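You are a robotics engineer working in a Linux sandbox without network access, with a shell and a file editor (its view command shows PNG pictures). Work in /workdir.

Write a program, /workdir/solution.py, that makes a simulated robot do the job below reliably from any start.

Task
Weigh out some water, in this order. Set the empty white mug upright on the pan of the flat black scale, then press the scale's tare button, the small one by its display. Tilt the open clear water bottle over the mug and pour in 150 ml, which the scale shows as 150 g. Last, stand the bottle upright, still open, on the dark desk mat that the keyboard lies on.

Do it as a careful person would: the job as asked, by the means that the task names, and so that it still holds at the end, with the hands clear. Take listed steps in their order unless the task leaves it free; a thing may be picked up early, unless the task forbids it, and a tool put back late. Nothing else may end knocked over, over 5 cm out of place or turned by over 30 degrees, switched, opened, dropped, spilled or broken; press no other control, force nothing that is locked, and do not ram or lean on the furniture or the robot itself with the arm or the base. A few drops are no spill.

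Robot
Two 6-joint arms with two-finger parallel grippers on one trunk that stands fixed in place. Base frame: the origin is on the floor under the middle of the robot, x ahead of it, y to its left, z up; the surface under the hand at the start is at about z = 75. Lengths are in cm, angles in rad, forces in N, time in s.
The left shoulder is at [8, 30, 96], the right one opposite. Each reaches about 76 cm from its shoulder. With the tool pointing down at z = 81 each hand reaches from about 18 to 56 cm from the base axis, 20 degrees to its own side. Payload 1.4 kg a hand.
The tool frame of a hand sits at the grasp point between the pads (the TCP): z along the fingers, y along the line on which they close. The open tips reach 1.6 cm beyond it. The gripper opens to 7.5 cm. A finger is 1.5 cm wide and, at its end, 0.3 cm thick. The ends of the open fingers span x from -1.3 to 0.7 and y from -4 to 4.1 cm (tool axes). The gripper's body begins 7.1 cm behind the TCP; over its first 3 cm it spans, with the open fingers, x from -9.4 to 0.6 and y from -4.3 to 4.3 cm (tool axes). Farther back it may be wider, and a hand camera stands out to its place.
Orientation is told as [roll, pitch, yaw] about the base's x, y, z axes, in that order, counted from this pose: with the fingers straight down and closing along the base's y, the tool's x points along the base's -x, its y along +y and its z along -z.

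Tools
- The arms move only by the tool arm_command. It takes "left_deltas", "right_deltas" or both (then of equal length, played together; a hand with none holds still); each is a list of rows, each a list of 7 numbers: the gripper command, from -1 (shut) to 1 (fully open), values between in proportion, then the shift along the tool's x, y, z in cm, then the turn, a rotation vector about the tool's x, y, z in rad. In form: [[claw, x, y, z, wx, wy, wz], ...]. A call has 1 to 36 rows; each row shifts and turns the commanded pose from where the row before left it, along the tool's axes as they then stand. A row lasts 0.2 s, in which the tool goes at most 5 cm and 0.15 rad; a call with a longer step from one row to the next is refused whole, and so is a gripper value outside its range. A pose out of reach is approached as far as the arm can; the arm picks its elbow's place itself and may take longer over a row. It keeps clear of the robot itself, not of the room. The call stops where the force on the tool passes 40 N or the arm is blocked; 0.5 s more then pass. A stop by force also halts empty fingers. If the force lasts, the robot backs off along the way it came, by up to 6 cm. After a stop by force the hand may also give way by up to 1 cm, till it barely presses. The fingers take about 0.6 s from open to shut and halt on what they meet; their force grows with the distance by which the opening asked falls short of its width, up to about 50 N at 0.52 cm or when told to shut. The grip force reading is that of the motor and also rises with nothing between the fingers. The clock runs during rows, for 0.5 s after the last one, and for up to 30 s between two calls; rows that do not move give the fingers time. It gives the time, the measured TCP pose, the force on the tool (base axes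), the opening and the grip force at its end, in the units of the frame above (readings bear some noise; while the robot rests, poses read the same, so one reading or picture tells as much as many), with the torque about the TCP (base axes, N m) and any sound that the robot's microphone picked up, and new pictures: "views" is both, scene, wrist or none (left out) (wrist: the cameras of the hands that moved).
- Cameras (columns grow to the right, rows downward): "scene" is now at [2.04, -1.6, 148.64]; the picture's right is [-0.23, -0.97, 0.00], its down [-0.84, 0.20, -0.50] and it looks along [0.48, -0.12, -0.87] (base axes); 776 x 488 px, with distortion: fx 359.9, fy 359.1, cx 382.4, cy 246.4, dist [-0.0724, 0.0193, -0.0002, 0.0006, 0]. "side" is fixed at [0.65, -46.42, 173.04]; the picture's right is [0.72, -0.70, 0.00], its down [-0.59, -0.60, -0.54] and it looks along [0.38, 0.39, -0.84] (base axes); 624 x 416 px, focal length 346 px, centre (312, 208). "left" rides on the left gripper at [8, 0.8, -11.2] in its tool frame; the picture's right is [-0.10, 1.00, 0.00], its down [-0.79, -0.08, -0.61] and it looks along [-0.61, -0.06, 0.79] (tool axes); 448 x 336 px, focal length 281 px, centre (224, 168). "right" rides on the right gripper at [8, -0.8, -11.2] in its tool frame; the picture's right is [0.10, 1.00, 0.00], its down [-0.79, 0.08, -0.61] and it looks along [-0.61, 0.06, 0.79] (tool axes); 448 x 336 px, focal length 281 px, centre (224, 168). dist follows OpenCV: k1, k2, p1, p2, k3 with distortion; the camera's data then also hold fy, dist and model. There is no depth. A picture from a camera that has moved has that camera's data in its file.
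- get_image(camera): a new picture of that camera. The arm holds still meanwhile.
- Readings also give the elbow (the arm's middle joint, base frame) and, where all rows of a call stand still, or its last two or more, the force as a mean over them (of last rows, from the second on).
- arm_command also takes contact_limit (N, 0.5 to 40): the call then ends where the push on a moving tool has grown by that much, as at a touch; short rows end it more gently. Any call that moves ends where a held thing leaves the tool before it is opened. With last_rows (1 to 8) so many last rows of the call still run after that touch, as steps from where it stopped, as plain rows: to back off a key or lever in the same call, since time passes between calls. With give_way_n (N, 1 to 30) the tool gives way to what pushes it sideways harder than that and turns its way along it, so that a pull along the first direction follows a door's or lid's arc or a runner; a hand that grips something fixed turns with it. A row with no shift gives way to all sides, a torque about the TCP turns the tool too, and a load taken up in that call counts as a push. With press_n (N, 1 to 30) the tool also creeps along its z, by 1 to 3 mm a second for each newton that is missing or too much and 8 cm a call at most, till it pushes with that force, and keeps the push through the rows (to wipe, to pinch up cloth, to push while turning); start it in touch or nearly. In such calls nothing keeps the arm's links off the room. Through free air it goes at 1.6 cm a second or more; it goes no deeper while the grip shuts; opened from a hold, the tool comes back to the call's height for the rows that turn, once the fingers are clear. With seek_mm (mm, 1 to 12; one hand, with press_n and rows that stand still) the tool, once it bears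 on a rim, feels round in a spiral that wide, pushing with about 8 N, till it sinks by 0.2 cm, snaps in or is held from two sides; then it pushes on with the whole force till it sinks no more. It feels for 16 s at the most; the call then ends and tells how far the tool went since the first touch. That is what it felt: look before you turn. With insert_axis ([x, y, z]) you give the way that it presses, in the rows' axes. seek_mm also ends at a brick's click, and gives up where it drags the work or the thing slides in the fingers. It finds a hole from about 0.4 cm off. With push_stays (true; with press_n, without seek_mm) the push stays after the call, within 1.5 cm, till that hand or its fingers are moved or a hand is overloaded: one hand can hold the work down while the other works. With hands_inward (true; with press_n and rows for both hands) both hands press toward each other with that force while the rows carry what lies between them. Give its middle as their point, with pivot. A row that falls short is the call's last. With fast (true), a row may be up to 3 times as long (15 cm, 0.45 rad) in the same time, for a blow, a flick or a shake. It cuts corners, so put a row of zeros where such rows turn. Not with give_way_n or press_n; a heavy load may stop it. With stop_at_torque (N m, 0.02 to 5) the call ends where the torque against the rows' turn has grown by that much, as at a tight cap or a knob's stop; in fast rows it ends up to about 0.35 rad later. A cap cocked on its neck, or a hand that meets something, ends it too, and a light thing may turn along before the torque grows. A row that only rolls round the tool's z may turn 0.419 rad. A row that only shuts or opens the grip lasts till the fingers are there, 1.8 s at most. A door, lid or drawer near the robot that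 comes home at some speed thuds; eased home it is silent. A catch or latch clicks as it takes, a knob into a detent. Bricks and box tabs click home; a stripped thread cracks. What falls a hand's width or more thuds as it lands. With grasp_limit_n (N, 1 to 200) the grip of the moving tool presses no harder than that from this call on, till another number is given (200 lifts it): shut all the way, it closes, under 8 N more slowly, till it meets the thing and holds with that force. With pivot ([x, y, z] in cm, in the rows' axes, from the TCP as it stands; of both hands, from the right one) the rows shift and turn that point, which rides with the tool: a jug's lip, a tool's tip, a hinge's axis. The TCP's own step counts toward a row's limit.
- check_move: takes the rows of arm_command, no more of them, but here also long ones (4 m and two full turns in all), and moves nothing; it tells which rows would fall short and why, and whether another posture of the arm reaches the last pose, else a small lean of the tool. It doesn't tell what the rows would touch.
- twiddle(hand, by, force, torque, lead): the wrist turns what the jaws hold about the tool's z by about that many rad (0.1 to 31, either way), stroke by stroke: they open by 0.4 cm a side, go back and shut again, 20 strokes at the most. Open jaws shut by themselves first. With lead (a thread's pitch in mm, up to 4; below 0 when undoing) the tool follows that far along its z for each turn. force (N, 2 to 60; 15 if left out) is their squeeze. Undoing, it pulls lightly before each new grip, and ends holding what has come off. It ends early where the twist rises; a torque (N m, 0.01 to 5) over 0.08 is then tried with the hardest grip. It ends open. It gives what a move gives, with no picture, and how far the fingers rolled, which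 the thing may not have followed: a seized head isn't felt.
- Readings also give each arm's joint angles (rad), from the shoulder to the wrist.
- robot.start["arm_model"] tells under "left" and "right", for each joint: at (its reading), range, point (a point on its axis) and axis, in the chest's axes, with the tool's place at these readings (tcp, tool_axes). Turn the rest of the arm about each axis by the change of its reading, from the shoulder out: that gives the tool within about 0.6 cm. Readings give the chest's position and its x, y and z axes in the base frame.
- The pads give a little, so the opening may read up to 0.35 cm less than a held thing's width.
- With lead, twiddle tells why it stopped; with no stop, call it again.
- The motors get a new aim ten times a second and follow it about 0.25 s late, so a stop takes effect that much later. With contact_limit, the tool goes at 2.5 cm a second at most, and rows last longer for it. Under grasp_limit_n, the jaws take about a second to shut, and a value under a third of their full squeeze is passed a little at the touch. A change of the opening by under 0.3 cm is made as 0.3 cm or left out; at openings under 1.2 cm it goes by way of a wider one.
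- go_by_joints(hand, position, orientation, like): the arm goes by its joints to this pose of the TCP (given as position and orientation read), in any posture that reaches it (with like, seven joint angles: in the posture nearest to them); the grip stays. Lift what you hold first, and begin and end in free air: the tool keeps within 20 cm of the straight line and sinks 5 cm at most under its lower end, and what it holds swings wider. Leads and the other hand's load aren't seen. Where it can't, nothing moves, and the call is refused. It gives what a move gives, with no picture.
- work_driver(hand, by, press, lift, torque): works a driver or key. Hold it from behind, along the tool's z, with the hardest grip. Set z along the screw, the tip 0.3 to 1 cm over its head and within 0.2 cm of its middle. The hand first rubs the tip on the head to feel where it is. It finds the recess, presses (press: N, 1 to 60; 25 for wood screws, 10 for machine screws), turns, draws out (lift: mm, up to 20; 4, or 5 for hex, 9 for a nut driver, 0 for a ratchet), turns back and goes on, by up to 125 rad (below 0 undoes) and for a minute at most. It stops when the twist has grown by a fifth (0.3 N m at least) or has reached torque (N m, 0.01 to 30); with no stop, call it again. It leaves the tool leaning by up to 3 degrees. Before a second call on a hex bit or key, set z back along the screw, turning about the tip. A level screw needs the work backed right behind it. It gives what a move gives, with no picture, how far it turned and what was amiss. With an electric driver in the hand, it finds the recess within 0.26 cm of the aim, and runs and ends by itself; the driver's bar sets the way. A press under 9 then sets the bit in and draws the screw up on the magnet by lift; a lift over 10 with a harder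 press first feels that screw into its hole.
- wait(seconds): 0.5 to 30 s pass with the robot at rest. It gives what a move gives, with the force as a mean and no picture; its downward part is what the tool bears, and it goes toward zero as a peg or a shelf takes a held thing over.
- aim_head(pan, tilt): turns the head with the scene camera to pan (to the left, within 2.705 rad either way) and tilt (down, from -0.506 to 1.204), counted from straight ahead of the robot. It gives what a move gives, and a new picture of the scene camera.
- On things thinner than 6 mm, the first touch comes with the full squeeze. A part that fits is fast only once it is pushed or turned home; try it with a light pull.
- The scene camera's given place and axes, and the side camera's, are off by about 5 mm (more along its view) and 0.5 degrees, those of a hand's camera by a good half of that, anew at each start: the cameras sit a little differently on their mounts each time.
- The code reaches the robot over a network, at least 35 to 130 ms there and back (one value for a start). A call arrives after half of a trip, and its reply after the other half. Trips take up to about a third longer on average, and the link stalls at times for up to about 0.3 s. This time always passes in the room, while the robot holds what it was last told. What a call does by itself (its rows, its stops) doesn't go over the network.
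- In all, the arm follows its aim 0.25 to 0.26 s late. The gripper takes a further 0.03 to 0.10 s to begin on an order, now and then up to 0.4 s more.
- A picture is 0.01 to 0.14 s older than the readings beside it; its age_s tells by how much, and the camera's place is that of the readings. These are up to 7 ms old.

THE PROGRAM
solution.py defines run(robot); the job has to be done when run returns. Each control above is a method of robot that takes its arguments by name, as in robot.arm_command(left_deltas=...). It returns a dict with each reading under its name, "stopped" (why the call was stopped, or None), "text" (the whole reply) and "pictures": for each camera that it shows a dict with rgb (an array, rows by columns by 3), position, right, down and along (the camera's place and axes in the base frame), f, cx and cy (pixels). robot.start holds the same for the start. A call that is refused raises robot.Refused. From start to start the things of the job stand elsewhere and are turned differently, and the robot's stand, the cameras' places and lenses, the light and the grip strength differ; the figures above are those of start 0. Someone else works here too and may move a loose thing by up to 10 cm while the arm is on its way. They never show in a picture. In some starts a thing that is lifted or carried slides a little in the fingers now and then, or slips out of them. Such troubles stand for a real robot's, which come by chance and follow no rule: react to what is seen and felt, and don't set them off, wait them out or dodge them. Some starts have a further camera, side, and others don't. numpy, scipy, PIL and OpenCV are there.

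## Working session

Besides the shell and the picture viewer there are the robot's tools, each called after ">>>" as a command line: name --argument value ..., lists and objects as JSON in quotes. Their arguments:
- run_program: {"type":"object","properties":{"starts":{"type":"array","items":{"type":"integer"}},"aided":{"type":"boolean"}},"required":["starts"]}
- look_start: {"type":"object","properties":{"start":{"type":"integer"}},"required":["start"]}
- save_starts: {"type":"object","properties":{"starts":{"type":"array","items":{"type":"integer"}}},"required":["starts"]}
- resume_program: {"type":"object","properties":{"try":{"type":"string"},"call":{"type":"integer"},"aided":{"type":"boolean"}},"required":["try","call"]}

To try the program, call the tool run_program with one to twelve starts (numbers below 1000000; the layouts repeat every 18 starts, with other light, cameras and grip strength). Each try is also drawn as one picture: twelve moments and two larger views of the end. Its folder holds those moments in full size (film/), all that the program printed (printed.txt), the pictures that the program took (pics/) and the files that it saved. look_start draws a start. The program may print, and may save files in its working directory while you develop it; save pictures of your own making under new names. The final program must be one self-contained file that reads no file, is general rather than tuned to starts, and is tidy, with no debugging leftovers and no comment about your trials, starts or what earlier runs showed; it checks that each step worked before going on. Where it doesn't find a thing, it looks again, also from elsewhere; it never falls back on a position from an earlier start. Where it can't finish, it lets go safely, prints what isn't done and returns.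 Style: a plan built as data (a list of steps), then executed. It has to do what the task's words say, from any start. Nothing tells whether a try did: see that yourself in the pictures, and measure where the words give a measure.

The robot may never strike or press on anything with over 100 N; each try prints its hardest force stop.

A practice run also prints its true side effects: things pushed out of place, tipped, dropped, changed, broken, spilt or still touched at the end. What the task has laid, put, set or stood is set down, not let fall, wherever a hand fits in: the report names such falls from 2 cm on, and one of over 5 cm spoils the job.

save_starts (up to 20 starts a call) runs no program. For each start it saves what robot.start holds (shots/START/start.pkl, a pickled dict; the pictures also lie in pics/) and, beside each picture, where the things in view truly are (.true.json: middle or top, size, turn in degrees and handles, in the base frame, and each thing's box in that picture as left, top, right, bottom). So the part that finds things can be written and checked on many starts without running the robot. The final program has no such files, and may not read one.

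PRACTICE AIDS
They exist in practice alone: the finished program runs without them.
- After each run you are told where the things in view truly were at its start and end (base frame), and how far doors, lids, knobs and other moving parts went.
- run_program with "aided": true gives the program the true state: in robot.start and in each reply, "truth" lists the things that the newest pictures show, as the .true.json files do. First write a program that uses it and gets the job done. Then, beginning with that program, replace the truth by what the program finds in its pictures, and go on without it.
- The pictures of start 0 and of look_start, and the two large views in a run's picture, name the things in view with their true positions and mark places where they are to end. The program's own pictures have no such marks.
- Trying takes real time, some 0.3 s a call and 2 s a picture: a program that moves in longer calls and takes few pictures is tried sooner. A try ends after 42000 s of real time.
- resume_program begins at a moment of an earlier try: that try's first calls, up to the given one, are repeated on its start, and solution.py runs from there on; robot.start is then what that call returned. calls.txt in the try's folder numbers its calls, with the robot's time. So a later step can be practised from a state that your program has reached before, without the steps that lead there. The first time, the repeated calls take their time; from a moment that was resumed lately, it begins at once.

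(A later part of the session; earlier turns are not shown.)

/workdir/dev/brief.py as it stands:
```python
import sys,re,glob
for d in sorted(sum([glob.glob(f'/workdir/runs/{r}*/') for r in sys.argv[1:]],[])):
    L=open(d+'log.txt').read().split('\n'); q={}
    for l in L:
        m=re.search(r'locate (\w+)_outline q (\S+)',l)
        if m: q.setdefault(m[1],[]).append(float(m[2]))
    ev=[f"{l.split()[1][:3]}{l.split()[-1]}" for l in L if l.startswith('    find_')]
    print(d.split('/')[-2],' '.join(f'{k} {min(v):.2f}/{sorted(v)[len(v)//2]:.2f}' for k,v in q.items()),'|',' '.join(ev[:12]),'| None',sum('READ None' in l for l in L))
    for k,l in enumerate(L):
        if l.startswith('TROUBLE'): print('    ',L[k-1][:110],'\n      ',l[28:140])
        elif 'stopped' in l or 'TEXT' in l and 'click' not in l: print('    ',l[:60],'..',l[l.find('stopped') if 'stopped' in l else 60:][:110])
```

>>> run_program --starts '[11,12,13,14,15,16,17]' --aided true

```text
start 11: the program ran to its end; ended at 220 s after 231 calls; force stops 0; side effects: none; picture: runs/014_start11/film.png
truly, at the start (base frame, cm): mug middle [44.9, -40.7, 79.7], turned 25.0 degrees; parts scale pan top [49.8, -11.0, 76.8], turned -90.0 degrees; parts scale tare button middle [39.4, -16.5, 76.9], slid to -0.0 (shut 0.0, open 0.2); water bottle middle [36.2, 12.8, 85.6], turned 7.0 degrees; desk mat middle [70.9, 26.5, 75.1], turned -93.0 degrees; lid middle [40.0, 25.0, 75.6], turned -90.0 degrees; FN key middle [62.4, 43.8, 76.1], slid to -0.0 (shut 0.0, open 0.2); Menu key middle [63.4, 42.2, 76.1], slid to -0.0 (shut 0.0, open 0.2); left Ctrl key middle [61.3, 45.6, 76.1], slid to -0.0 (shut 0.0, open 0.2); Alt key middle [64.4, 40.6, 76.2], slid to -0.0 (shut 0.0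, open 0.2); space bar middle [67.4, 35.8, 76.2], slid to -0.0 (shut 0.0, open 0.2); left Shift key middle [63.3, 45.7, 76.3], slid to -0.0 (shut 0.0, open 0.2); Z key middle [64.9, 43.1, 76.4], slid to -0.0 (shut 0.0, open 0.2); X key middle [65.9, 41.5, 76.4], slid to -0.0 (shut 0.0, open 0.2); C key middle [66.9, 39.9, 76.4], slid to -0.0 (shut 0.0, open 0.2); V key middle [67.9, 38.3, 76.4], slid to -0.0 (shut 0.0, open 0.2)
truly, at the end (base frame, cm): mug middle [50.3, -13.6, 81.5], turned -30.0 degrees; parts scale pan top [49.8, -11.0, 76.8], turned -90.0 degrees; parts scale tare button middle [39.4, -16.5, 76.9], slid to -0.0 (shut 0.0, open 0.2); water bottle middle [65.3, 14.7, 85.9], turned 24.0 degrees; desk mat middle [70.9, 26.5, 75.1], turned -93.0 degrees
truly, parts that move: parts scale tare button slides from 0 (shut) to 2 (open) mm: -0 at the start, -0 to 2 on the way, -0 at the end; FN key slides from 0 (shut) to 2 (open) mm: -0 at the start, -0 to -0 on the way, -0 at the end; Menu key slides from 0 (shut) to 2 (open) mm: -0 at the start, -0 to -0 on the way, -0 at the end; left Ctrl key slides from 0 (shut) to 2 (open) mm: -0 at the start, -0 to -0 on the way, -0 at the end; Alt key slides from 0 (shut) to 2 (open) mm: -0 at the start, -0 to -0 on the way, -0 at the end; space bar slides from 0 (shut) to 2 (open) mm: -0 at the start, -0 to -0 on the way, -0 at the end; left Shift key slides from 0 (shut) to 2 (open) mm: -0 at the start, -0 to -0 on the way, -0 at the end; Z key slides from 0 (shut) to 2 (open) mm: -0 at the start, -0 to -0 on the way, -0 at the end
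Done; the scale shows 152 g.

start 12: the program ran to its end; ended at 200 s after 198 calls; force stops 0; side effects: none; picture: runs/014_start12/film.png
truly, at the start (base frame, cm): mug middle [57.9, -31.2, 79.7], turned -103.0 degrees; parts scale pan top [54.8, -6.0, 76.8], turned -90.0 degrees; parts scale tare button middle [44.4, -11.5, 76.9], slid to -0.0 (shut 0.0, open 0.2); water bottle middle [53.4, 10.3, 85.6], turned 137.0 degrees; desk mat middle [75.9, 31.5, 75.1], turned -93.0 degrees; lid middle [45.0, 30.0, 75.6], turned -90.0 degrees; Menu key middle [68.4, 47.2, 76.1], slid to -0.0 (shut 0.0, open 0.2); FN key middle [67.4, 48.8, 76.1], slid to -0.0 (shut 0.0, open 0.2); Alt key middle [69.4, 45.6, 76.2], slid to -0.0 (shut 0.0, open 0.2); left Ctrl key middle [66.3, 50.6, 76.1], slid to -0.0 (shut 0.0, open 0.2); space bar middle [72.4, 40.8, 76.2], slid to -0.0 (shut 0.0, open 0.2); Z key middle [69.9, 48.1, 76.4], slid to -0.0 (shut 0.0, open 0.2); left Shift key middle [68.3, 50.7, 76.3], slid to -0.0 (shut 0.0, open 0.2); X key middle [70.9, 46.5, 76.4], slid to -0.0 (shut 0.0, open 0.2); C key middle [71.9, 44.9, 76.4], slid to -0.0 (shut 0.0, open 0.2); V key middle [72.9, 43.3, 76.4], slid to -0.0 (shut 0.0, open 0.2)
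truly, at the end (base frame, cm): mug middle [53.8, -9.6, 81.5], turned -100.0 degrees; parts scale pan top [54.8, -6.0, 76.8], turned -90.0 degrees; parts scale tare button middle [44.4, -11.5, 76.9], slid to -0.0 (shut 0.0, open 0.2); water bottle middle [68.4, 21.7, 85.9], turned 131.0 degrees; desk mat middle [75.9, 31.6, 75.1], turned -93.0 degrees
truly, parts that move: parts scale tare button slides from 0 (shut) to 2 (open) mm: -0 at the start, -0 to 2 on the way, -0 at the end; Menu key slides from 0 (shut) to 2 (open) mm: -0 at the start, -0 to -0 on the way, -0 at the end; FN key slides from 0 (shut) to 2 (open) mm: -0 at the start, -0 to -0 on the way, -0 at the end; Alt key slides from 0 (shut) to 2 (open) mm: -0 at the start, -0 to -0 on the way, -0 at the end; left Ctrl key slides from 0 (shut) to 2 (open) mm: -0 at the start, -0 to -0 on the way, -0 at the end; space bar slides from 0 (shut) to 2 (open) mm: -0 at the start, -0 to -0 on the way, -0 at the end; Z key slides from 0 (shut) to 2 (open) mm: -0 at the start, -0 to -0 on the way, -0 at the end; left Shift key slides from 0 (shut) to 2 (open) mm: -0 at the start, -0 to -0 on the way, -0 at the end
Done; the scale shows 150 g.

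start 13: the program ran to its end; ended at 231 s after 217 calls; force stops 0; side effects: none; picture: runs/014_start13/film.png
truly, at the start (base frame, cm): mug middle [45.4, -28.2, 79.7], turned 1.0 degrees; parts scale pan top [44.8, -6.0, 76.8], turned -90.0 degrees; parts scale tare button middle [34.4, -11.5, 76.9], slid to -0.0 (shut 0.0, open 0.2); water bottle middle [32.9, 16.0, 85.6], turned 12.0 degrees; desk mat middle [65.9, 31.5, 75.1], turned -93.0 degrees; lid middle [35.0, 30.0, 75.6], turned -90.0 degrees; parts scale middle [43.0, -6.0, 75.9], turned -90.0 degrees; Alt key middle [59.4, 45.6, 76.2], slid to -0.0 (shut 0.0, open 0.2); space bar middle [62.4, 40.8, 76.2], slid to -0.0 (shut 0.0, open 0.2); Menu key middle [58.4, 47.2, 76.1], slid to -0.0 (shut 0.0, open 0.2); FN key middle [57.4, 48.8, 76.1], slid to -0.0 (shut 0.0, open 0.2); left Ctrl key middle [56.3, 50.6, 76.1], slid to -0.0 (shut 0.0, open 0.2); Alt Gr key middle [65.5, 35.8, 76.2], slid to -0.0 (shut 0.0, open 0.2); C key middle [61.9, 44.9, 76.4], slid to -0.0 (shut 0.0, open 0.2); V key middle [62.9, 43.3, 76.4], slid to -0.0 (shut 0.0, open 0.2); X key middle [60.9, 46.5, 76.4], slid to -0.0 (shut 0.0, open 0.2)
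truly, at the end (base frame, cm): mug middle [45.4, -6.9, 81.5], turned -27.0 degrees; parts scale pan top [44.8, -6.0, 76.8], turned -90.0 degrees; parts scale tare button middle [34.4, -11.5, 76.9], slid to -0.0 (shut 0.0, open 0.2); water bottle middle [60.6, 20.0, 85.9], turned 11.0 degrees; desk mat middle [65.9, 31.6, 75.1], turned -93.0 degrees
truly, parts that move: parts scale tare button slides from 0 (shut) to 2 (open) mm: -0 at the start, -0 to 2 on the way, -0 at the end; Alt key slides from 0 (shut) to 2 (open) mm: -0 at the start, -0 to -0 on the way, -0 at the end; space bar slides from 0 (shut) to 2 (open) mm: -0 at the start, -0 to -0 on the way, -0 at the end; Menu key slides from 0 (shut) to 2 (open) mm: -0 at the start, -0 to -0 on the way, -0 at the end; FN key slides from 0 (shut) to 2 (open) mm: -0 at the start, -0 to -0 on the way, -0 at the end; left Ctrl key slides from 0 (shut) to 2 (open) mm: -0 at the start, -0 to -0 on the way, -0 at the end; Alt Gr key slides from 0 (shut) to 2 (open) mm: -0 at the start, -0 to -0 on the way, -0 at the end; C key slides from 0 (shut) to 2 (open) mm: -0 at the start, -0 to -0 on the way, -0 at the end
Could not set the mug on the scale's pan: the right hand was stopped: stopped in row 13 (right hand): the held thing left the tool; the commanded pose is now the measured one.
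Done; the scale shows 148 g.

start 14: the program ran to its end; ended at 196 s after 207 calls; force stops 0; side effects: none; picture: runs/014_start14/film.png
truly, at the start (base frame, cm): mug middle [48.1, -25.6, 79.7], turned 55.0 degrees; parts scale pan top [54.8, -1.0, 76.8], turned -90.0 degrees; parts scale tare button middle [44.4, -6.5, 76.9], slid to -0.0 (shut 0.0, open 0.2); water bottle middle [46.6, 23.0, 85.6], turned 67.0 degrees; desk mat middle [75.9, 36.5, 75.1], turned -93.0 degrees; lid middle [45.0, 35.0, 75.6], turned -90.0 degrees; parts scale middle [53.0, -1.0, 75.9], turned -90.0 degrees; nut middle [69.8, -59.8, 76.8], turned -90.0 degrees
truly, at the end (base frame, cm): mug middle [57.2, -1.8, 81.5], turned 26.0 degrees; parts scale pan top [54.8, -1.0, 76.8], turned -90.0 degrees; parts scale tare button middle [44.4, -6.5, 76.9], slid to -0.0 (shut 0.0, open 0.2); water bottle middle [69.6, 24.4, 85.9], turned 71.0 degrees; desk mat middle [75.9, 36.5, 75.1], turned -93.0 degrees
truly, parts that move: parts scale tare button slides from 0 (shut) to 2 (open) mm: -0 at the start, -0 to 1.3 on the way, -0 at the end; FN key slides from 0 (shut) to 2 (open) mm: -0 at the start, -0 to -0 on the way, -0 at the end; left Ctrl key slides from 0 (shut) to 2 (open) mm: -0 at the start, -0 to -0 on the way, -0 at the end; Menu key slides from 0 (shut) to 2 (open) mm: -0 at the start, -0 to -0 on the way, -0 at the end; Alt key slides from 0 (shut) to 2 (open) mm: -0 at the start, -0 to -0 on the way, -0 at the end; space bar slides from 0 (shut) to 2 (open) mm: -0 at the start, -0 to -0 on the way, -0 at the end; left Shift key slides from 0 (shut) to 2 (open) mm: -0 at the start, -0 to -0 on the way, -0 at the end; Z key slides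 from 0 (shut) to 2 (open) mm: -0 at the start, -0 to -0 on the way, -0 at the end
Done; the scale shows 151 g.

start 15: the program ran to its end; ended at 196 s after 231 calls; force stops 0; side effects: none; picture: runs/014_start15/film.png
truly, at the start (base frame, cm): mug middle [47.7, -37.2, 79.7], turned 58.0 degrees; parts scale pan top [54.8, -11.0, 76.8], turned -90.0 degrees; parts scale tare button middle [44.4, -16.5, 76.9], slid to -0.0 (shut 0.0, open 0.2); water bottle middle [42.9, 13.7, 85.6], turned 7.0 degrees; desk mat middle [75.9, 26.5, 75.1], turned -93.0 degrees; lid middle [45.0, 25.0, 75.6], turned -90.0 degrees; left Ctrl key middle [66.3, 45.6, 76.1], slid to -0.0 (shut 0.0, open 0.2); FN key middle [67.4, 43.8, 76.1], slid to -0.0 (shut 0.0, open 0.2); Menu key middle [68.4, 42.2, 76.1], slid to -0.0 (shut 0.0, open 0.2); Alt key middle [69.4, 40.6, 76.2], slid to -0.0 (shut 0.0, open 0.2); left Shift key middle [68.3, 45.7, 76.3], slid to -0.0 (shut 0.0, open 0.2); Z key middle [69.9, 43.1, 76.4], slid to -0.0 (shut 0.0, open 0.2); space bar middle [72.4, 35.8, 76.2], slid to -0.0 (shut 0.0, open 0.2); X key middle [70.9, 41.5, 76.4], slid to -0.0 (shut 0.0, open 0.2); C key middle [71.9, 39.9, 76.4], slid to -0.0 (shut 0.0, open 0.2); V key middle [72.9, 38.3, 76.4], slid to -0.0 (shut 0.0, open 0.2)
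truly, at the end (base frame, cm): mug middle [56.3, -9.3, 81.5], turned 13.0 degrees; parts scale pan top [54.8, -11.0, 76.8], turned -90.0 degrees; parts scale tare button middle [44.4, -16.5, 76.9], slid to -0.0 (shut 0.0, open 0.2); water bottle middle [69.2, 16.3, 85.9], turned 3.0 degrees; desk mat middle [75.9, 26.5, 75.1], turned -93.0 degrees
truly, parts that move: parts scale tare button slides from 0 (shut) to 2 (open) mm: -0 at the start, -0 to 2 on the way, -0 at the end; left Ctrl key slides from 0 (shut) to 2 (open) mm: -0 at the start, -0 to -0 on the way, -0 at the end; FN key slides from 0 (shut) to 2 (open) mm: -0 at the start, -0 to -0 on the way, -0 at the end; Menu key slides from 0 (shut) to 2 (open) mm: -0 at the start, -0 to -0 on the way, -0 at the end; Alt key slides from 0 (shut) to 2 (open) mm: -0 at the start, -0 to -0 on the way, -0 at the end; left Shift key slides from 0 (shut) to 2 (open) mm: -0 at the start, -0 to -0 on the way, -0 at the end; Z key slides from 0 (shut) to 2 (open) mm: -0 at the start, -0 to -0 on the way, -0 at the end; space bar slides from 0 (shut) to 2 (open) mm: -0 at the start, -0 to -0 on the way, -0 at the end
Done; the scale shows 154 g.

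start 16: the program ran to its end; ended at 203 s after 192 calls; force stops 0; side effects: none; picture: runs/014_start16/film.png
truly, at the start (base frame, cm): mug middle [50.6, -32.8, 79.7], turned -166.0 degrees; parts scale pan top [54.8, -1.0, 76.8], turned -90.0 degrees; parts scale tare button middle [44.4, -6.5, 76.9], slid to -0.0 (shut 0.0, open 0.2); water bottle middle [44.9, 21.1, 85.6], turned 82.0 degrees; desk mat middle [75.9, 36.5, 75.1], turned -93.0 degrees; lid middle [45.0, 35.0, 75.6], turned -90.0 degrees; parts scale middle [53.0, -1.0, 75.9], turned -90.0 degrees; Alt key middle [69.4, 50.6, 76.2], slid to -0.0 (shut 0.0, open 0.2); Menu key middle [68.4, 52.2, 76.1], slid to -0.0 (shut 0.0, open 0.2); space bar middle [72.4, 45.8, 76.2], slid to -0.0 (shut 0.0, open 0.2); FN key middle [67.4, 53.8, 76.1], slid to -0.0 (shut 0.0, open 0.2); left Ctrl key middle [66.3, 55.6, 76.1], slid to -0.0 (shut 0.0, open 0.2); Alt Gr key middle [75.5, 40.8, 76.2], slid to -0.0 (shut 0.0, open 0.2); nut middle [69.8, -59.8, 76.8], turned -90.0 degrees; C key middle [71.9, 49.9, 76.4], slid to -0.0 (shut 0.0, open 0.2); X key middle [70.9, 51.5, 76.4], slid to -0.0 (shut 0.0, open 0.2)
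truly, at the end (base frame, cm): mug middle [53.6, -2.3, 81.5], turned -84.0 degrees; parts scale pan top [54.8, -1.0, 76.8], turned -90.0 degrees; parts scale tare button middle [44.4, -6.5, 76.9], slid to -0.0 (shut 0.0, open 0.2); water bottle middle [70.5, 24.5, 85.9], turned 85.0 degrees; desk mat middle [75.9, 36.6, 75.1], turned -93.0 degrees
truly, parts that move: parts scale tare button slides from 0 (shut) to 2 (open) mm: -0 at the start, -0 to 2 on the way, -0 at the end; Alt key slides from 0 (shut) to 2 (open) mm: -0 at the start, -0 to -0 on the way, -0 at the end; Menu key slides from 0 (shut) to 2 (open) mm: -0 at the start, -0 to -0 on the way, -0 at the end; space bar slides from 0 (shut) to 2 (open) mm: -0 at the start, -0 to -0 on the way, -0 at the end; FN key slides from 0 (shut) to 2 (open) mm: -0 at the start, -0 to -0 on the way, -0 at the end; left Ctrl key slides from 0 (shut) to 2 (open) mm: -0 at the start, -0 to -0 on the way, -0 at the end; Alt Gr key slides from 0 (shut) to 2 (open) mm: -0 at the start, -0 to -0 on the way, -0 at the end; C key slides from 0 (shut) to 2 (open) mm: -0 at the start, -0 to -0 on the way, -0 at the end
Done; the scale shows 151 g.

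start 17: the program ran to its end; ended at 188 s after 200 calls; force stops 0; side effects: none; picture: runs/014_start17/film.png
truly, at the start (base frame, cm): mug middle [48.4, -35.9, 79.7], turned 17.0 degrees; parts scale pan top [49.8, -6.0, 76.8], turned -90.0 degrees; parts scale tare button middle [39.4, -11.5, 76.9], slid to -0.0 (shut 0.0, open 0.2); water bottle middle [48.4, 7.1, 85.6], turned 87.0 degrees; desk mat middle [70.9, 31.5, 75.1], turned -93.0 degrees; lid middle [40.0, 30.0, 75.6], turned -90.0 degrees; Alt key middle [64.4, 45.6, 76.2], slid to -0.0 (shut 0.0, open 0.2); Menu key middle [63.4, 47.2, 76.1], slid to -0.0 (shut 0.0, open 0.2); FN key middle [62.4, 48.8, 76.1], slid to -0.0 (shut 0.0, open 0.2); left Ctrl key middle [61.3, 50.6, 76.1], slid to -0.0 (shut 0.0, open 0.2); space bar middle [67.4, 40.8, 76.2], slid to -0.0 (shut 0.0, open 0.2); X key middle [65.9, 46.5, 76.4], slid to -0.0 (shut 0.0, open 0.2); Z key middle [64.9, 48.1, 76.4], slid to -0.0 (shut 0.0, open 0.2); C key middle [66.9, 44.9, 76.4], slid to -0.0 (shut 0.0, open 0.2); V key middle [67.9, 43.3, 76.4], slid to -0.0 (shut 0.0, open 0.2); left Shift key middle [63.3, 50.7, 76.3], slid to -0.0 (shut 0.0, open 0.2)
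truly, at the end (base frame, cm): mug middle [50.9, -5.9, 81.5], turned 14.0 degrees; parts scale tare button middle [39.4, -11.5, 76.9], slid to -0.0 (shut 0.0, open 0.2); water bottle middle [65.3, 20.9, 85.9], turned 87.0 degrees; desk mat middle [70.9, 31.6, 75.1], turned -93.0 degrees
truly, parts that move: parts scale tare button slides from 0 (shut) to 2 (open) mm: -0 at the start, -0 to 2 on the way, -0 at the end; Alt key slides from 0 (shut) to 2 (open) mm: -0 at the start, -0 to -0 on the way, -0 at the end; Menu key slides from 0 (shut) to 2 (open) mm: -0 at the start, -0 to -0 on the way, -0 at the end; FN key slides from 0 (shut) to 2 (open) mm: -0 at the start, -0 to -0 on the way, -0 at the end; left Ctrl key slides from 0 (shut) to 2 (open) mm: -0 at the start, -0 to -0 on the way, -0 at the end; space bar slides from 0 (shut) to 2 (open) mm: -0 at the start, -0 to -0 on the way, -0 at the end; X key slides from 0 (shut) to 2 (open) mm: -0 at the start, -0 to -0 on the way, -0 at the end; Z key slides from 0 (shut) to 2 (open) mm: -0 at the start, -0 to -0 on the way, -0 at the end
Done; the scale shows 150 g.
```

```bash
cd /workdir/dev; ls; ls ../runs | tail -20; wc -l src/*.py; python3 brief.py 014 2>&1 | cut -c1-220 | head -120
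```

```text
brief.py
build.sh
devtools.py
ed.py
exp1.py
exp2.py
exp3.py
fits.py
geo.py
hook1.py
lib.py
m1.png
m2.png
m3.png
mock.py
mock2.py
mont.py
ocr.pkl
pourlog.py
show.py
src
summ.py
t1.py
t10.py
t11.py
t12.py
t13.py
t14.py
t15.py
t16.py
t17.py
t18.py
t19.py
t2.py
t20.py
t21.py
t22.py
t23.py
t24.py
t25.py
t26.py
t27.py
t3.py
t4.py
t5.py
t6.py
t7.py
t8.py
t9.py
010_start10
010_start2
010_start3
010_start5
010_start6
011_start0
012_start0
012_start11
012_start2
012_start7
012_start8
012_start9
013_start11
014_start11
014_start12
014_start13
014_start14
014_start15
014_start16
014_start17
  109 src/a_head.py
  139 src/b_kin.py
  237 src/c_motion.py
   70 src/d_view.py
  172 src/e_outline.py
  168 src/f_find.py
   85 src/f_read.py
  263 src/g_plan.py
  637 src/h_job.py
 1880 total
014_start11 mug 0.65/0.82 panel 0.85/0.99 bottle 0.59/0.66 ring 0.70/0.88 | dis1.87 mat1.52 mat1.56 bot1.99 mug1.37 dis0.75 bot1.98 bot1.98 | None 1
014_start12 mug 0.65/0.75 panel 0.79/0.99 bottle 0.55/0.69 ring 0.60/0.74 | dis1.77 mat1.32 mat1.33 bot1.61 mug1.35 dis0.1 bot1.6 bot1.6 | None 1
014_start13 mug 0.47/0.87 panel 0.76/0.97 bottle 0.63/0.66 ring 0.00/0.78 | dis1.8 mat1.21 mat1.23 bot1.96 mug1.51 dis1.42 mat1.21 mat1.23 bot1.95 mug0.88 dis0.93 bot1.95 | None 0
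     #21 t33.8 set_mug/carry_to/carry r n17 [43.43 -8.2  89.14] F .. stopped in row 13 (right hand): the held thing left the tool; the commanded pose is now the measured one
     #21 t33.8 set_mug/carry_to/carry r n17 [43.43 -8.2  89.14] F [1.  0.6 0.2] w 0.0 41.1 stopped in row 13 (right 
       the right hand was stopped: stopped in row 13 (right hand): the held thing left the tool; the commanded pose is 
014_start14 mug 0.70/0.79 panel 0.73/0.96 bottle 0.63/0.65 ring 0.73/0.88 | dis1.97 mat1.39 mat1.39 bot1.95 mug1.68 dis1.37 bot1.95 bot1.94 | None 0
014_start15 mug 0.66/0.75 panel 0.77/0.95 bottle 0.60/0.66 ring 0.86/0.91 | dis1.0 mat1.44 mat1.48 bot1.87 mug1.78 dis0.67 bot1.97 bot1.96 | None 0
014_start16 mug 0.49/0.82 panel 0.76/0.91 bottle 0.61/0.68 ring 0.82/0.90 | dis1.96 mat1.34 mat1.34 bot1.99 mug1.52 dis1.28 bot1.99 bot1.99 | None 0
014_start17 mug 0.51/0.78 panel 0.81/0.97 bottle 0.50/0.67 ring 0.62/0.85 | dis1.78 mat1.46 mat1.49 bot1.95 mug1.4 dis1.33 bot1.94 bot1.92 | None 0
```

```bash
cd /workdir/dev; cat src/a_head.py src/b_kin.py src/c_motion.py
```

```text
"""Weigh out 150 g of water: mug onto the scale, tare, pour, bottle onto the desk mat.

Lengths are in cm and angles in rad.  Poses are 4 x 4 matrices in the robot's base frame.
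"""
import itertools
from collections.abc import Callable
from contextlib import suppress
from dataclasses import dataclass, field
from functools import cache, cached_property

import cv2
import numpy as np
from scipy import ndimage
from scipy.interpolate import CubicSpline
from scipy.spatial.transform import Rotation

TARGET_G = 150
HANDS = ("left", "right")
UP = np.array([0.0, 0.0, 1.0])

# Sizes of the things of the job.
DESK_Z = 75.0
MUG_R, MUG_H = 3.9, 9.5
BOTTLE_R, BOTTLE_H = 3.2, 21.3
BOTTLE_SIDE = ((0, 13.6, 19.3, BOTTLE_H), (BOTTLE_R, BOTTLE_R, 1.3, 1.3))     # heights and radii
LABEL_R, LABEL = 3.05, (6.0, 11.05)         # the bottle's label, with its lower and upper edge
RING_R, RING_H = 1.38, 19.9                 # the yellow ring round its neck
SCALE_H = 1.8
MAT_SIZE, MAT_H = (32.2, 43.0), 0.3
DISPLAY, DISPLAY_SIZE = np.array([-10.4, 0, 0]), (2.55, 6.2)     # from the middle of the pan
BUTTON, LOGO = np.array([-10.4, -5.5, 0.3]), np.array([7.2, 0, 0])


class Trouble(Exception):
    """A step did not work."""


# ---------------------------------------------------------------- geometry

def unit(v):
    v = np.asarray(v, float)
    return v / np.linalg.norm(v, axis=-1, keepdims=True)


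def wrap(angle):
    return (angle + np.pi) % (2 * np.pi) - np.pi


def heading(angle):
    return np.array([np.cos(angle), np.sin(angle), 0.0])


def bearing(v):
    return np.arctan2(v[1], v[0])


def at_height(p, z):
    return np.array([p[0], p[1], z], float)


def turn(rotvec):
    return Rotation.from_rotvec(rotvec).as_matrix()


def frame(axes=None, origin=(0, 0, 0)):
    pose = np.eye(4)
    if axes is not None:
        pose[:3, :3] = axes
    pose[:3, 3] = origin
    return pose


def apply(pose, points):
    return np.asarray(points, float) @ pose[:3, :3].T + pose[:3, 3]


def shifted(pose, shift):
    return frame(origin=shift) @ pose


def level(pose, z=None):
    """The pose set upright, at height z if that is given."""
    return frame(turn(bearing(pose[:3, 0]) * UP), at_height(pose[:3, 3], pose[2, 3] if z is None else z))


def tool_axes(yaw, dip):
    """Fingers that point to `yaw`, `dip` below the horizon, and close level."""
    z = np.cos(dip) * heading(yaw) - np.sin(dip) * UP
    y = heading(yaw + np.pi / 2)
    return np.column_stack([np.cross(y, z), y, z])


def tool_pose(axes, point, target):
    """The pose with these axes that has `point` (tool frame) at `target`."""
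    return frame(axes, np.asarray(target, float) - axes @ np.asarray(point, float))


def difference(a, b):
    """Shift and rotation vector that lead from pose a to pose b, in a's axes."""
    step = np.linalg.inv(a) @ b
    return step[:3, 3], Rotation.from_matrix(step[:3, :3]).as_rotvec()


def between(a, b, cm=1.5, rad=0.08):
    """Poses on the straight way from a (left out) to b."""
    shift, rot = difference(a, b)
    n = max(1, int(np.ceil(max(np.linalg.norm(shift) / cm, np.linalg.norm(rot) / rad))))
    return [a @ frame(turn(rot * k / n), shift * k / n) for k in range(1, n + 1)]


# ---------------------------------------------------------------- arm model

def hand_balls(opening):
    """Balls (x, y, z, radius) in the tool frame that cover a hand; the last four are its camera."""
    balls = [(-4.4, 0, z, 3.1) for z in (-17, -14, -11)]
    balls += [(x, y, -8.3, 1.6) for x in (-8.2, -5.8, -3.3, -0.8) for y in (-3, 0, 3)]
    for z, back, r, n in ((1.1, -0.5, 0.5, 1), (-0.1, -2.0, 0.6, 2), (-1.5, -3.2, 0.7, 3),
                          (-3.0, -4.5, 0.85, 3), (-4.6, -6.8, 1.0, 4), (-6.2, -8.9, 1.15, 5)):
        balls += [(x, side * (opening / 2 + r), z, r) for x in np.linspace(back, 0.5 - r, n) for side in (-1, 1)]
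    balls += [(-0.6, y, -7.3, 1.25) for y in (-3, -1.5, 0, 1.5, 3)]
    balls += [(x, 0, -12.2, 1.2) for x in (0.5, 3, 5.5)] + [(8.7, 0, -11.9, 2.1)]
    return np.array(balls, float)


class Kinematics:
    """One arm: swivel, shoulder, elbow, wrist pitch, wrist yaw and roll, measured on arm_model."""

    def __init__(self, model, chest):
        used = [0, 1, 3, 4, 5, 6]
        point = np.array(model["point"])[used] + chest
        axis, at = np.array(model["axis"])[used], np.array(model["at"])[used]
        out = np.cross(axis[1], UP)
        upper, fore = point[2] - point[1], point[3] - point[2]
        along = np.cross(axis[1], axis[4])
        wrist = point[3] + ((point[4] - point[3]) @ along) * along
        self.base = at_height(point[0], point[1][2])
        self.offset = (point[1] - point[0]) @ out
        self.upper, self.fore = np.linalg.norm(upper), np.linalg.norm(fore)
        self.crook = np.arctan2(fore @ out, fore[2]) - at[1] - at[2]
        self.neck = np.linalg.norm(wrist - point[3])
        self.tcp = np.array(model["tool_axes"]) @ (np.array(model["tcp"]) + chest - wrist)
        limits = np.array(model["range"])[used]
        limits[4] -= limits[4].mean()
        limits[0] = -2.3, 2.3
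        self.low, self.high = limits.T

    @staticmethod
    def ray(swivel, angle):
        return np.stack([np.sin(angle) * np.cos(swivel), np.sin(angle) * np.sin(swivel), np.cos(angle)], -1)

    def chain(self, q):
        """For rows of joint angles: the points and axes along the arm, and the tool's poses."""
        swivel, a, b, c, yaw, roll = np.atleast_2d(q).T
        shoulder = self.base + self.offset * self.ray(swivel, np.pi / 2 + 0 * a)
        elbow = shoulder + self.upper * self.ray(swivel, a)
        corner = elbow + 6 * self.ray(swivel, a + b - np.pi / 2)
        pitch = elbow + self.fore * self.ray(swivel, a + b + self.crook)
        along, across = self.ray(swivel, a + b + c), self.ray(swivel, a + b + c + np.pi / 2)
        wrist = pitch + self.neck * along
        z = np.cos(yaw)[:, None] * along + np.sin(yaw)[:, None] * np.cross(along, across)
        x = np.cos(roll)[:, None] * across + np.sin(roll)[:, None] * np.cross(z, across)
        poses = np.tile(np.eye(4), (len(a), 1, 1))
        poses[:, :3, :3] = np.stack([x, np.cross(z, x), z], -1)
        poses[:, :3, 3] = wrist + poses[:, :3, :3] @ self.tcp
        return shoulder, elbow, corner, pitch, wrist, across, poses

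    def poses(self, q):
        return self.chain(q)[-1]

    def joints(self, poses):
        """Joint angles for each pose, elbow up; NaN where the arm is too short."""
        poses = np.asarray(poses).reshape(-1, 4, 4)
        x, z = poses[:, :3, 0], poses[:, :3, 2]
        wrist = poses[:, :3, 3] - poses[:, :3, :3] @ self.tcp - self.base
        swivel = np.arctan2(wrist[:, 1], wrist[:, 0])
        out = self.ray(swivel, np.pi / 2 + 0 * swivel)
        total = np.arctan2((z * out).sum(1), z[:, 2]) % (2 * np.pi)
        along, across = self.ray(swivel, total), self.ray(swivel, total + np.pi / 2)
        yaw = np.arcsin(np.clip((z * np.cross(along, across)).sum(1), -1, 1))
        roll = np.arctan2((x * np.cross(z, across)).sum(1), (x * across).sum(1))
        pitch = wrist - self.neck * along - self.offset * out
        r, h = (pitch * out).sum(1), pitch[:, 2]
        with np.errstate(invalid="ignore"):
            bend = np.arccos((r * r + h * h - self.upper ** 2 - self.fore ** 2) / (2 * self.upper * self.fore))
        a = np.arctan2(r, h) - np.arctan2(self.fore * np.sin(bend), self.upper + self.fore * np.cos(bend))
        b = bend - self.crook
        return np.stack([swivel, a, b, total - a - b, yaw, roll], -1)

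    def slack(self, q):
        """How far each posture is from a joint's end or a singular one; below 0 if out of reach."""
        q = np.atleast_2d(q)
        ends = np.minimum(q - self.low, self.high - q).min(1)
        wrist = self.chain(np.nan_to_num(q))[4]
        singular = np.minimum.reduce([q[:, 2] + self.crook - 0.3, 1.45 - abs(q[:, 4]),
                                      (np.linalg.norm((wrist - self.base)[:, :2], axis=1) - 11) / 20])
        return np.nan_to_num(np.minimum(ends, singular), nan=-1)

    def balls(self, q, carried):
        """Centres and radii of balls that cover the arm and, last, `carried` (tool frame)."""
        shoulder, elbow, corner, pitch, wrist, across, poses = self.chain(np.nan_to_num(q))
        links = [(shoulder + (elbow - shoulder) * t, 4.0) for t in (0.25, 0.5, 0.75)] + [(elbow, 4.8)]
        links += [(corner + (pitch - corner) * t, 3.8) for t in (0, 0.25, 0.5, 0.75, 1)]
        links += [((pitch + wrist) / 2, 3.4), (wrist - 4.5 * across, 3.6), (wrist - 7.5 * across, 3.8)]
        hand = carried[:, :3] @ poses[:, :3, :3].transpose(0, 2, 1) + poses[:, None, :3, 3]
        centres = np.concatenate([np.stack([c for c, _ in links], 1), hand], 1)
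        return centres, np.concatenate([[r for _, r in links], carried[:, 3]])


LINK_BALLS, UPPER_BALLS = 12, 3


def box_distance(points, low, high):
    beyond = np.maximum(np.subtract(low, points), np.subtract(points, high))
    return np.linalg.norm(np.maximum(beyond, 0), axis=-1) + np.minimum(beyond.max(-1), 0)


def column_distance(points, centre, radius, top):
    side = np.linalg.norm(points[..., :2] - np.asarray(centre)[:2], axis=-1) - radius
    above = points[..., 2] - top
    return np.hypot(np.maximum(side, 0), np.maximum(above, 0)) + np.minimum(np.maximum(side, above), 0)


@dataclass
class Space:
    """What one arm has to keep clear of."""
    arm: Kinematics
    carried: np.ndarray                              # balls of the hand and its load
    columns: list = field(default_factory=list)      # (centre, radius, top) of standing things
    others: tuple = None                             # balls of the other arm
    floor: float = DESK_Z

    def clearance(self, q):
        centres, radii = self.arm.balls(q, self.carried)
        gaps = [box_distance(centres, (-9, -44, 79), (16, 44, 86.4)), column_distance(centres, (-3, 0), 4, 200)]
        gaps += [column_distance(centres, *column) for column in self.columns]
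        gap = (np.min(gaps, 0) - radii).min(1)
        gap = np.minimum(gap, (centres[..., 2] - radii)[:, UPPER_BALLS:].min(1) - self.floor)
        hand, hand_radii = centres[:, LINK_BALLS - 3:], radii[LINK_BALLS - 3:]
        gap = np.minimum(gap, (column_distance(hand, self.arm.base, 5.5, 100) - hand_radii).min(1))
        pairs = [(hand, hand_radii, centres[:, :UPPER_BALLS], radii[:UPPER_BALLS]),
                 (centres[:, LINK_BALLS + 15:], radii[LINK_BALLS + 15:], centres[:, 3:7], radii[3:7])]
        if self.others is not None:
            pairs.append((centres, radii + 1, *self.others))
        for a, ra, b, rb in pairs:
            squares = (a * a).sum(-1)[:, :, None] + (b * b).sum(-1)[:, None] - 2 * a @ b.transpose(0, 2, 1)
            gap = np.minimum(gap, (np.sqrt(np.maximum(squares, 0)) - ra[:, None] - rb).min((1, 2)))
        return gap


# ---------------------------------------------------------------- paths

MIN_SLACK = 0.06
FREE_Z = DESK_Z + BOTTLE_H + 0.7            # nothing within reach stands higher


def joint_line(a, b, step=0.05):
    return np.linspace(a, b, 2 + int(np.abs(b - a).max() / step))


def find_path(start, goal, passable, sample, tries=600):
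    """Corners of a way between two points of a search space, by two trees that grow together."""
    if passable(start, goal):
        return [start, goal]
    rng = np.random.default_rng(0)
    trees = [[(start, None)], [(goal, None)]]

    def grow(tree, point, reach):
        near = min(range(len(tree)), key=lambda i: np.linalg.norm(tree[i][0] - point))
        origin = tree[near][0]
        point = origin + (point - origin) * min(1, reach / (np.linalg.norm(point - origin) + 1e-9))
        if not passable(origin, point):
            return False
        tree.append((point, near))
        return True

    def branch(tree):
        points, index = [], len(tree) - 1
        while index is not None:
            point, index = tree[index]
            points.append(point)
        return points

    for k in range(tries):
        one, other = trees[k % 2], trees[1 - k % 2]
        if grow(one, sample(rng), rng.uniform(0.2, 1.0)) and grow(other, one[-1][0], np.inf):
            corners = branch(trees[0])[::-1] + branch(trees[1])[1:]
            for _ in range(30):
                fine = np.concatenate([np.linspace(a, b, 4)[:-1] for a, b in zip(corners, corners[1:])] + [[goal]])
                i, j = np.sort(rng.choice(len(fine), 2, replace=False))
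                if i // 3 < (j - 1) // 3 and passable(fine[i], fine[j]):
                    corners = corners[:(i + 2) // 3] + [fine[i], fine[j]] + corners[j // 3 + 1:]
            return corners
    return None


def plan_way(space, start, goal, to_joints, sample, margin):
    """Joint angles along a free way.  Near its ends it may be as tight as the ends are."""
    ends = to_joints(np.array([start, goal]))
    tight, stiff = space.clearance(ends) - 0.3, space.arm.slack(ends) - 0.02
    if not np.isfinite(ends).all():
        return None

    def passable(a, b):
        points = joint_line(a, b)
        away = np.linalg.norm(points[:, None] - np.array([start, goal]), axis=-1)
        q = to_joints(points)
        return bool((space.arm.slack(q) >= np.minimum(MIN_SLACK, (stiff + 0.3 * away).min(1))).all()
                    and (space.clearance(q) >= np.minimum(margin, (tight + 4 * away).min(1))).all())

    corners = find_path(start, goal, passable, sample)
    if corners is None:
        return None
    return to_joints(np.concatenate([joint_line(a, b) for a, b in zip(corners, corners[1:])]))


# ---------------------------------------------------------------- the robot

class Hand:
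    """One arm with its gripper and camera."""

    def __init__(self, rig, name):
        self.rig, self.name = rig, name
        self.arm = Kinematics(rig.reading["arm_model"][name], np.array(rig.reading["chest position"]))
        self.opening = 7.5          # the opening last asked for
        self.camera = np.linalg.inv(self.pose) @ View(rig.reading["pictures"][name]).pose
        self.load = None            # balls of what it holds, in the tool frame

    def read(self, what):
        return np.array(self.rig.reading[f"{self.name}_{what}"])

    @property
    def pose(self):
        axes = Rotation.from_euler("xyz", self.read("orientation")).as_matrix() @ np.diag([-1.0, 1, -1])
        return frame(axes, self.read("position"))

    @property
    def q(self):
        return self.arm.joints(self.pose)[0]

    @property
    def width(self):
        return float(self.read("gripper_width"))

    def shape(self, opening=None):
        balls = hand_balls(self.width if opening is None else opening)
        return balls if self.load is None else np.vstack([balls, self.load])

    def balls(self, shape=None):
        centres, radii = self.arm.balls(self.q, self.shape() if shape is None else shape)
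        return centres[0], radii

    def space(self, columns=(), shape=None, floor=DESK_Z):
        other = next(hand for hand in self.rig.hands.values() if hand is not self)
        centres, radii = other.balls()
        return Space(self.arm, self.shape() if shape is None else shape, list(columns), (centres[None], radii), floor)

    def send(self, steps, **options):
        """Play (shift, rotation vector) steps; tells whether they ran to their end."""
        claw = float(np.clip(self.opening / 3.75 - 1, -1, 1))
        rows = [[claw, *map(float, shift), *map(float, rot)] for shift, rot in steps]
        for k in range(0, len(rows), 36):
            if self.rig.call("arm_command", **{f"{self.name}_deltas": rows[k:k + 36]}, **options)["stopped"]:
                return False
        return True

    def grip(self, opening, **options):
        self.opening = opening
        self.send([(np.zeros(3), np.zeros(3))] * 2, **options)

    def follow(self, poses, speed=1.0, **options):
        """Go through these poses, easing in and out; speed 1 is 15 cm or 0.6 rad a second."""
        poses = [self.pose, *poses]
        steps = [difference(a, b) for a, b in zip(poses, poses[1:])]
        cost = [max(np.linalg.norm(s) / 3.0, np.linalg.norm(r) / 0.12, 1e-6) / speed for s, r in steps]
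        marks = np.concatenate([[0], np.cumsum(cost)])
        n = int(np.ceil(marks[-1] + min(2.0, marks[-1])))
        pace = np.minimum(np.minimum(np.arange(1, n + 1), np.arange(n, 0, -1)), 3)
        aims = [poses[0]]
        for mark in np.cumsum(pace) / pace.sum() * marks[-1]:
            k = min(np.searchsorted(marks, mark) - 1, len(steps) - 1)
            part = (mark - marks[k]) / cost[k]
            aims.append(poses[k] @ frame(turn(steps[k][1] * part), steps[k][0] * part))
        return self.send([difference(a, b) for a, b in zip(aims, aims[1:])], **options)

    def settle(self, goal, within=0.25):
        """Make up for the sag and friction of the joints."""
        for _ in range(3):
            shift, rot = difference(self.pose, goal)
            if np.linalg.norm(shift) < within and np.linalg.norm(rot) < within / 10:
                return
            if np.linalg.norm(shift) > 4 or not self.follow([goal], 0.5):
                raise Trouble(f"the {self.name} hand did not get where it should")

    def move(self, poses, speed=1.0, within=0.6):
        if not self.follow(poses, speed):
            raise Trouble(f"the {self.name} hand was stopped: {self.rig.reading['stopped']}")
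        self.settle(poses[-1], within)

    def line(self, goal, speed=0.6, within=0.25):
        self.move(between(self.pose, goal), speed, within)

    def travel(self, goal, space, within=0.6):
        """Take the empty hand to a pose round whatever stands in the way."""
        start, end = self.q, self.arm.joints(goal)[0]
        low = np.maximum(np.minimum(start, end) - 0.8, self.arm.low)
        high = np.minimum(np.maximum(start, end) + 0.8, self.arm.high)
        for margin in (4.0, 2.5, 1.5):
            way = plan_way(space, start, end, lambda q: q, lambda rng: rng.uniform(low, high), margin)
            if way is not None:
                return self.move(list(self.arm.poses(way)), 1.0, within)
        raise Trouble(f"the {self.name} hand finds no free way")

    def carry(self, goal, space, speed, margin=1.5):
        """Take the load to a pose without tipping it: the hand only shifts and turns about the vertical."""
        here = self.pose
        spin = wrap(bearing(goal[:3, 1]) - bearing(here[:3, 1]))
        start, end = np.append(here[:3, 3] / 20, 0), np.append(goal[:3, 3] / 20, spin)

        def poses(points):
            result = np.tile(np.eye(4), (len(points), 1, 1))
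            result[:, :3, :3], result[:, :3, 3] = turn(points[:, 3:] * UP) @ here[:3, :3], points[:, :3] * 20
            return result

        for rise in (0.0, 0.25):
            low, high = np.minimum(start, end) - (0.7, 0.7, 0, 0.7), np.maximum(start, end) + (0.7, 0.7, rise, 0.7)
            way = plan_way(space, start, end, lambda p: self.arm.joints(poses(p)), lambda rng: rng.uniform(low, high), margin)
            if way is not None:
                return self.move([*self.arm.poses(way[:-1]), goal], speed, 0.4)
        raise Trouble(f"the {self.name} hand finds no free way for its load")

    def lower(self, rest):
        """Bring the load down, to about `rest`, till the hand no longer sinks when it is asked to."""
        aim = shifted(rest, -0.3 * UP)
        for _ in range(5):
            before = self.pose[2, 3]
            if not self.follow(between(self.pose, aim), 0.25, contact_limit=22) or before - self.pose[2, 3] < 0.4:
                return
            aim = frame(rest[:3, :3], at_height(rest[:3, 3], self.pose[2, 3] - 1.1))

    def rise(self):
        """Draw the hand straight up over all that stands, leaning it outward only as far as the wrist needs."""
        here = self.pose
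        centres, radii = self.balls()
        top = here[2, 3] + FREE_Z + 1.5 - (centres[:, 2] - radii)[LINK_BALLS:].min()
        out = unit(at_height(here[:3, 3] - self.arm.base, 0))
        poses = []
        for z in np.arange(here[2, 3] + 1, top + 0.5):
            leans = [frame(turn(np.cross(out, UP) * a) @ here[:3, :3], at_height(here[:3, 3], z) + 6 * a * out)
                     for a in np.arange(0, 1, 0.02)]
            poses.append(leans[int(np.argmax(self.arm.slack(self.arm.joints(leans)) > 0.1))])
        if poses:
            self.move(poses, 0.7, 1.0)


class Rig:
    """The robot with its latest readings."""

    def __init__(self, robot):
        self.robot, self.reading = robot, dict(robot.start)
        self.room_cameras = [name for name in ("scene", "side") if name in robot.start["pictures"]]
        self.hands = {name: Hand(self, name) for name in HANDS}

    def call(self, tool, **arguments):
        try:
            reply = getattr(self.robot, tool)(**arguments)
        except self.robot.Refused as refusal:
            raise Trouble(f"{tool} was refused: {refusal}") from refusal
        self.reading.update(reply)
        return reply

    def wait(self, seconds):
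        self.call("wait", seconds=seconds)

    def balls(self):
        return np.vstack([np.column_stack(hand.balls(hand_balls(hand.width))) for hand in self.hands.values()])

    def picture(self, camera):
        return self.call("get_image", camera=camera)["pictures"][camera]

    def look(self, camera):
        return View(self.picture(camera), self.balls(), 13 if camera in HANDS else 5)

    def look_round(self):
        return [self.look(camera) for camera in self.room_cameras]
```

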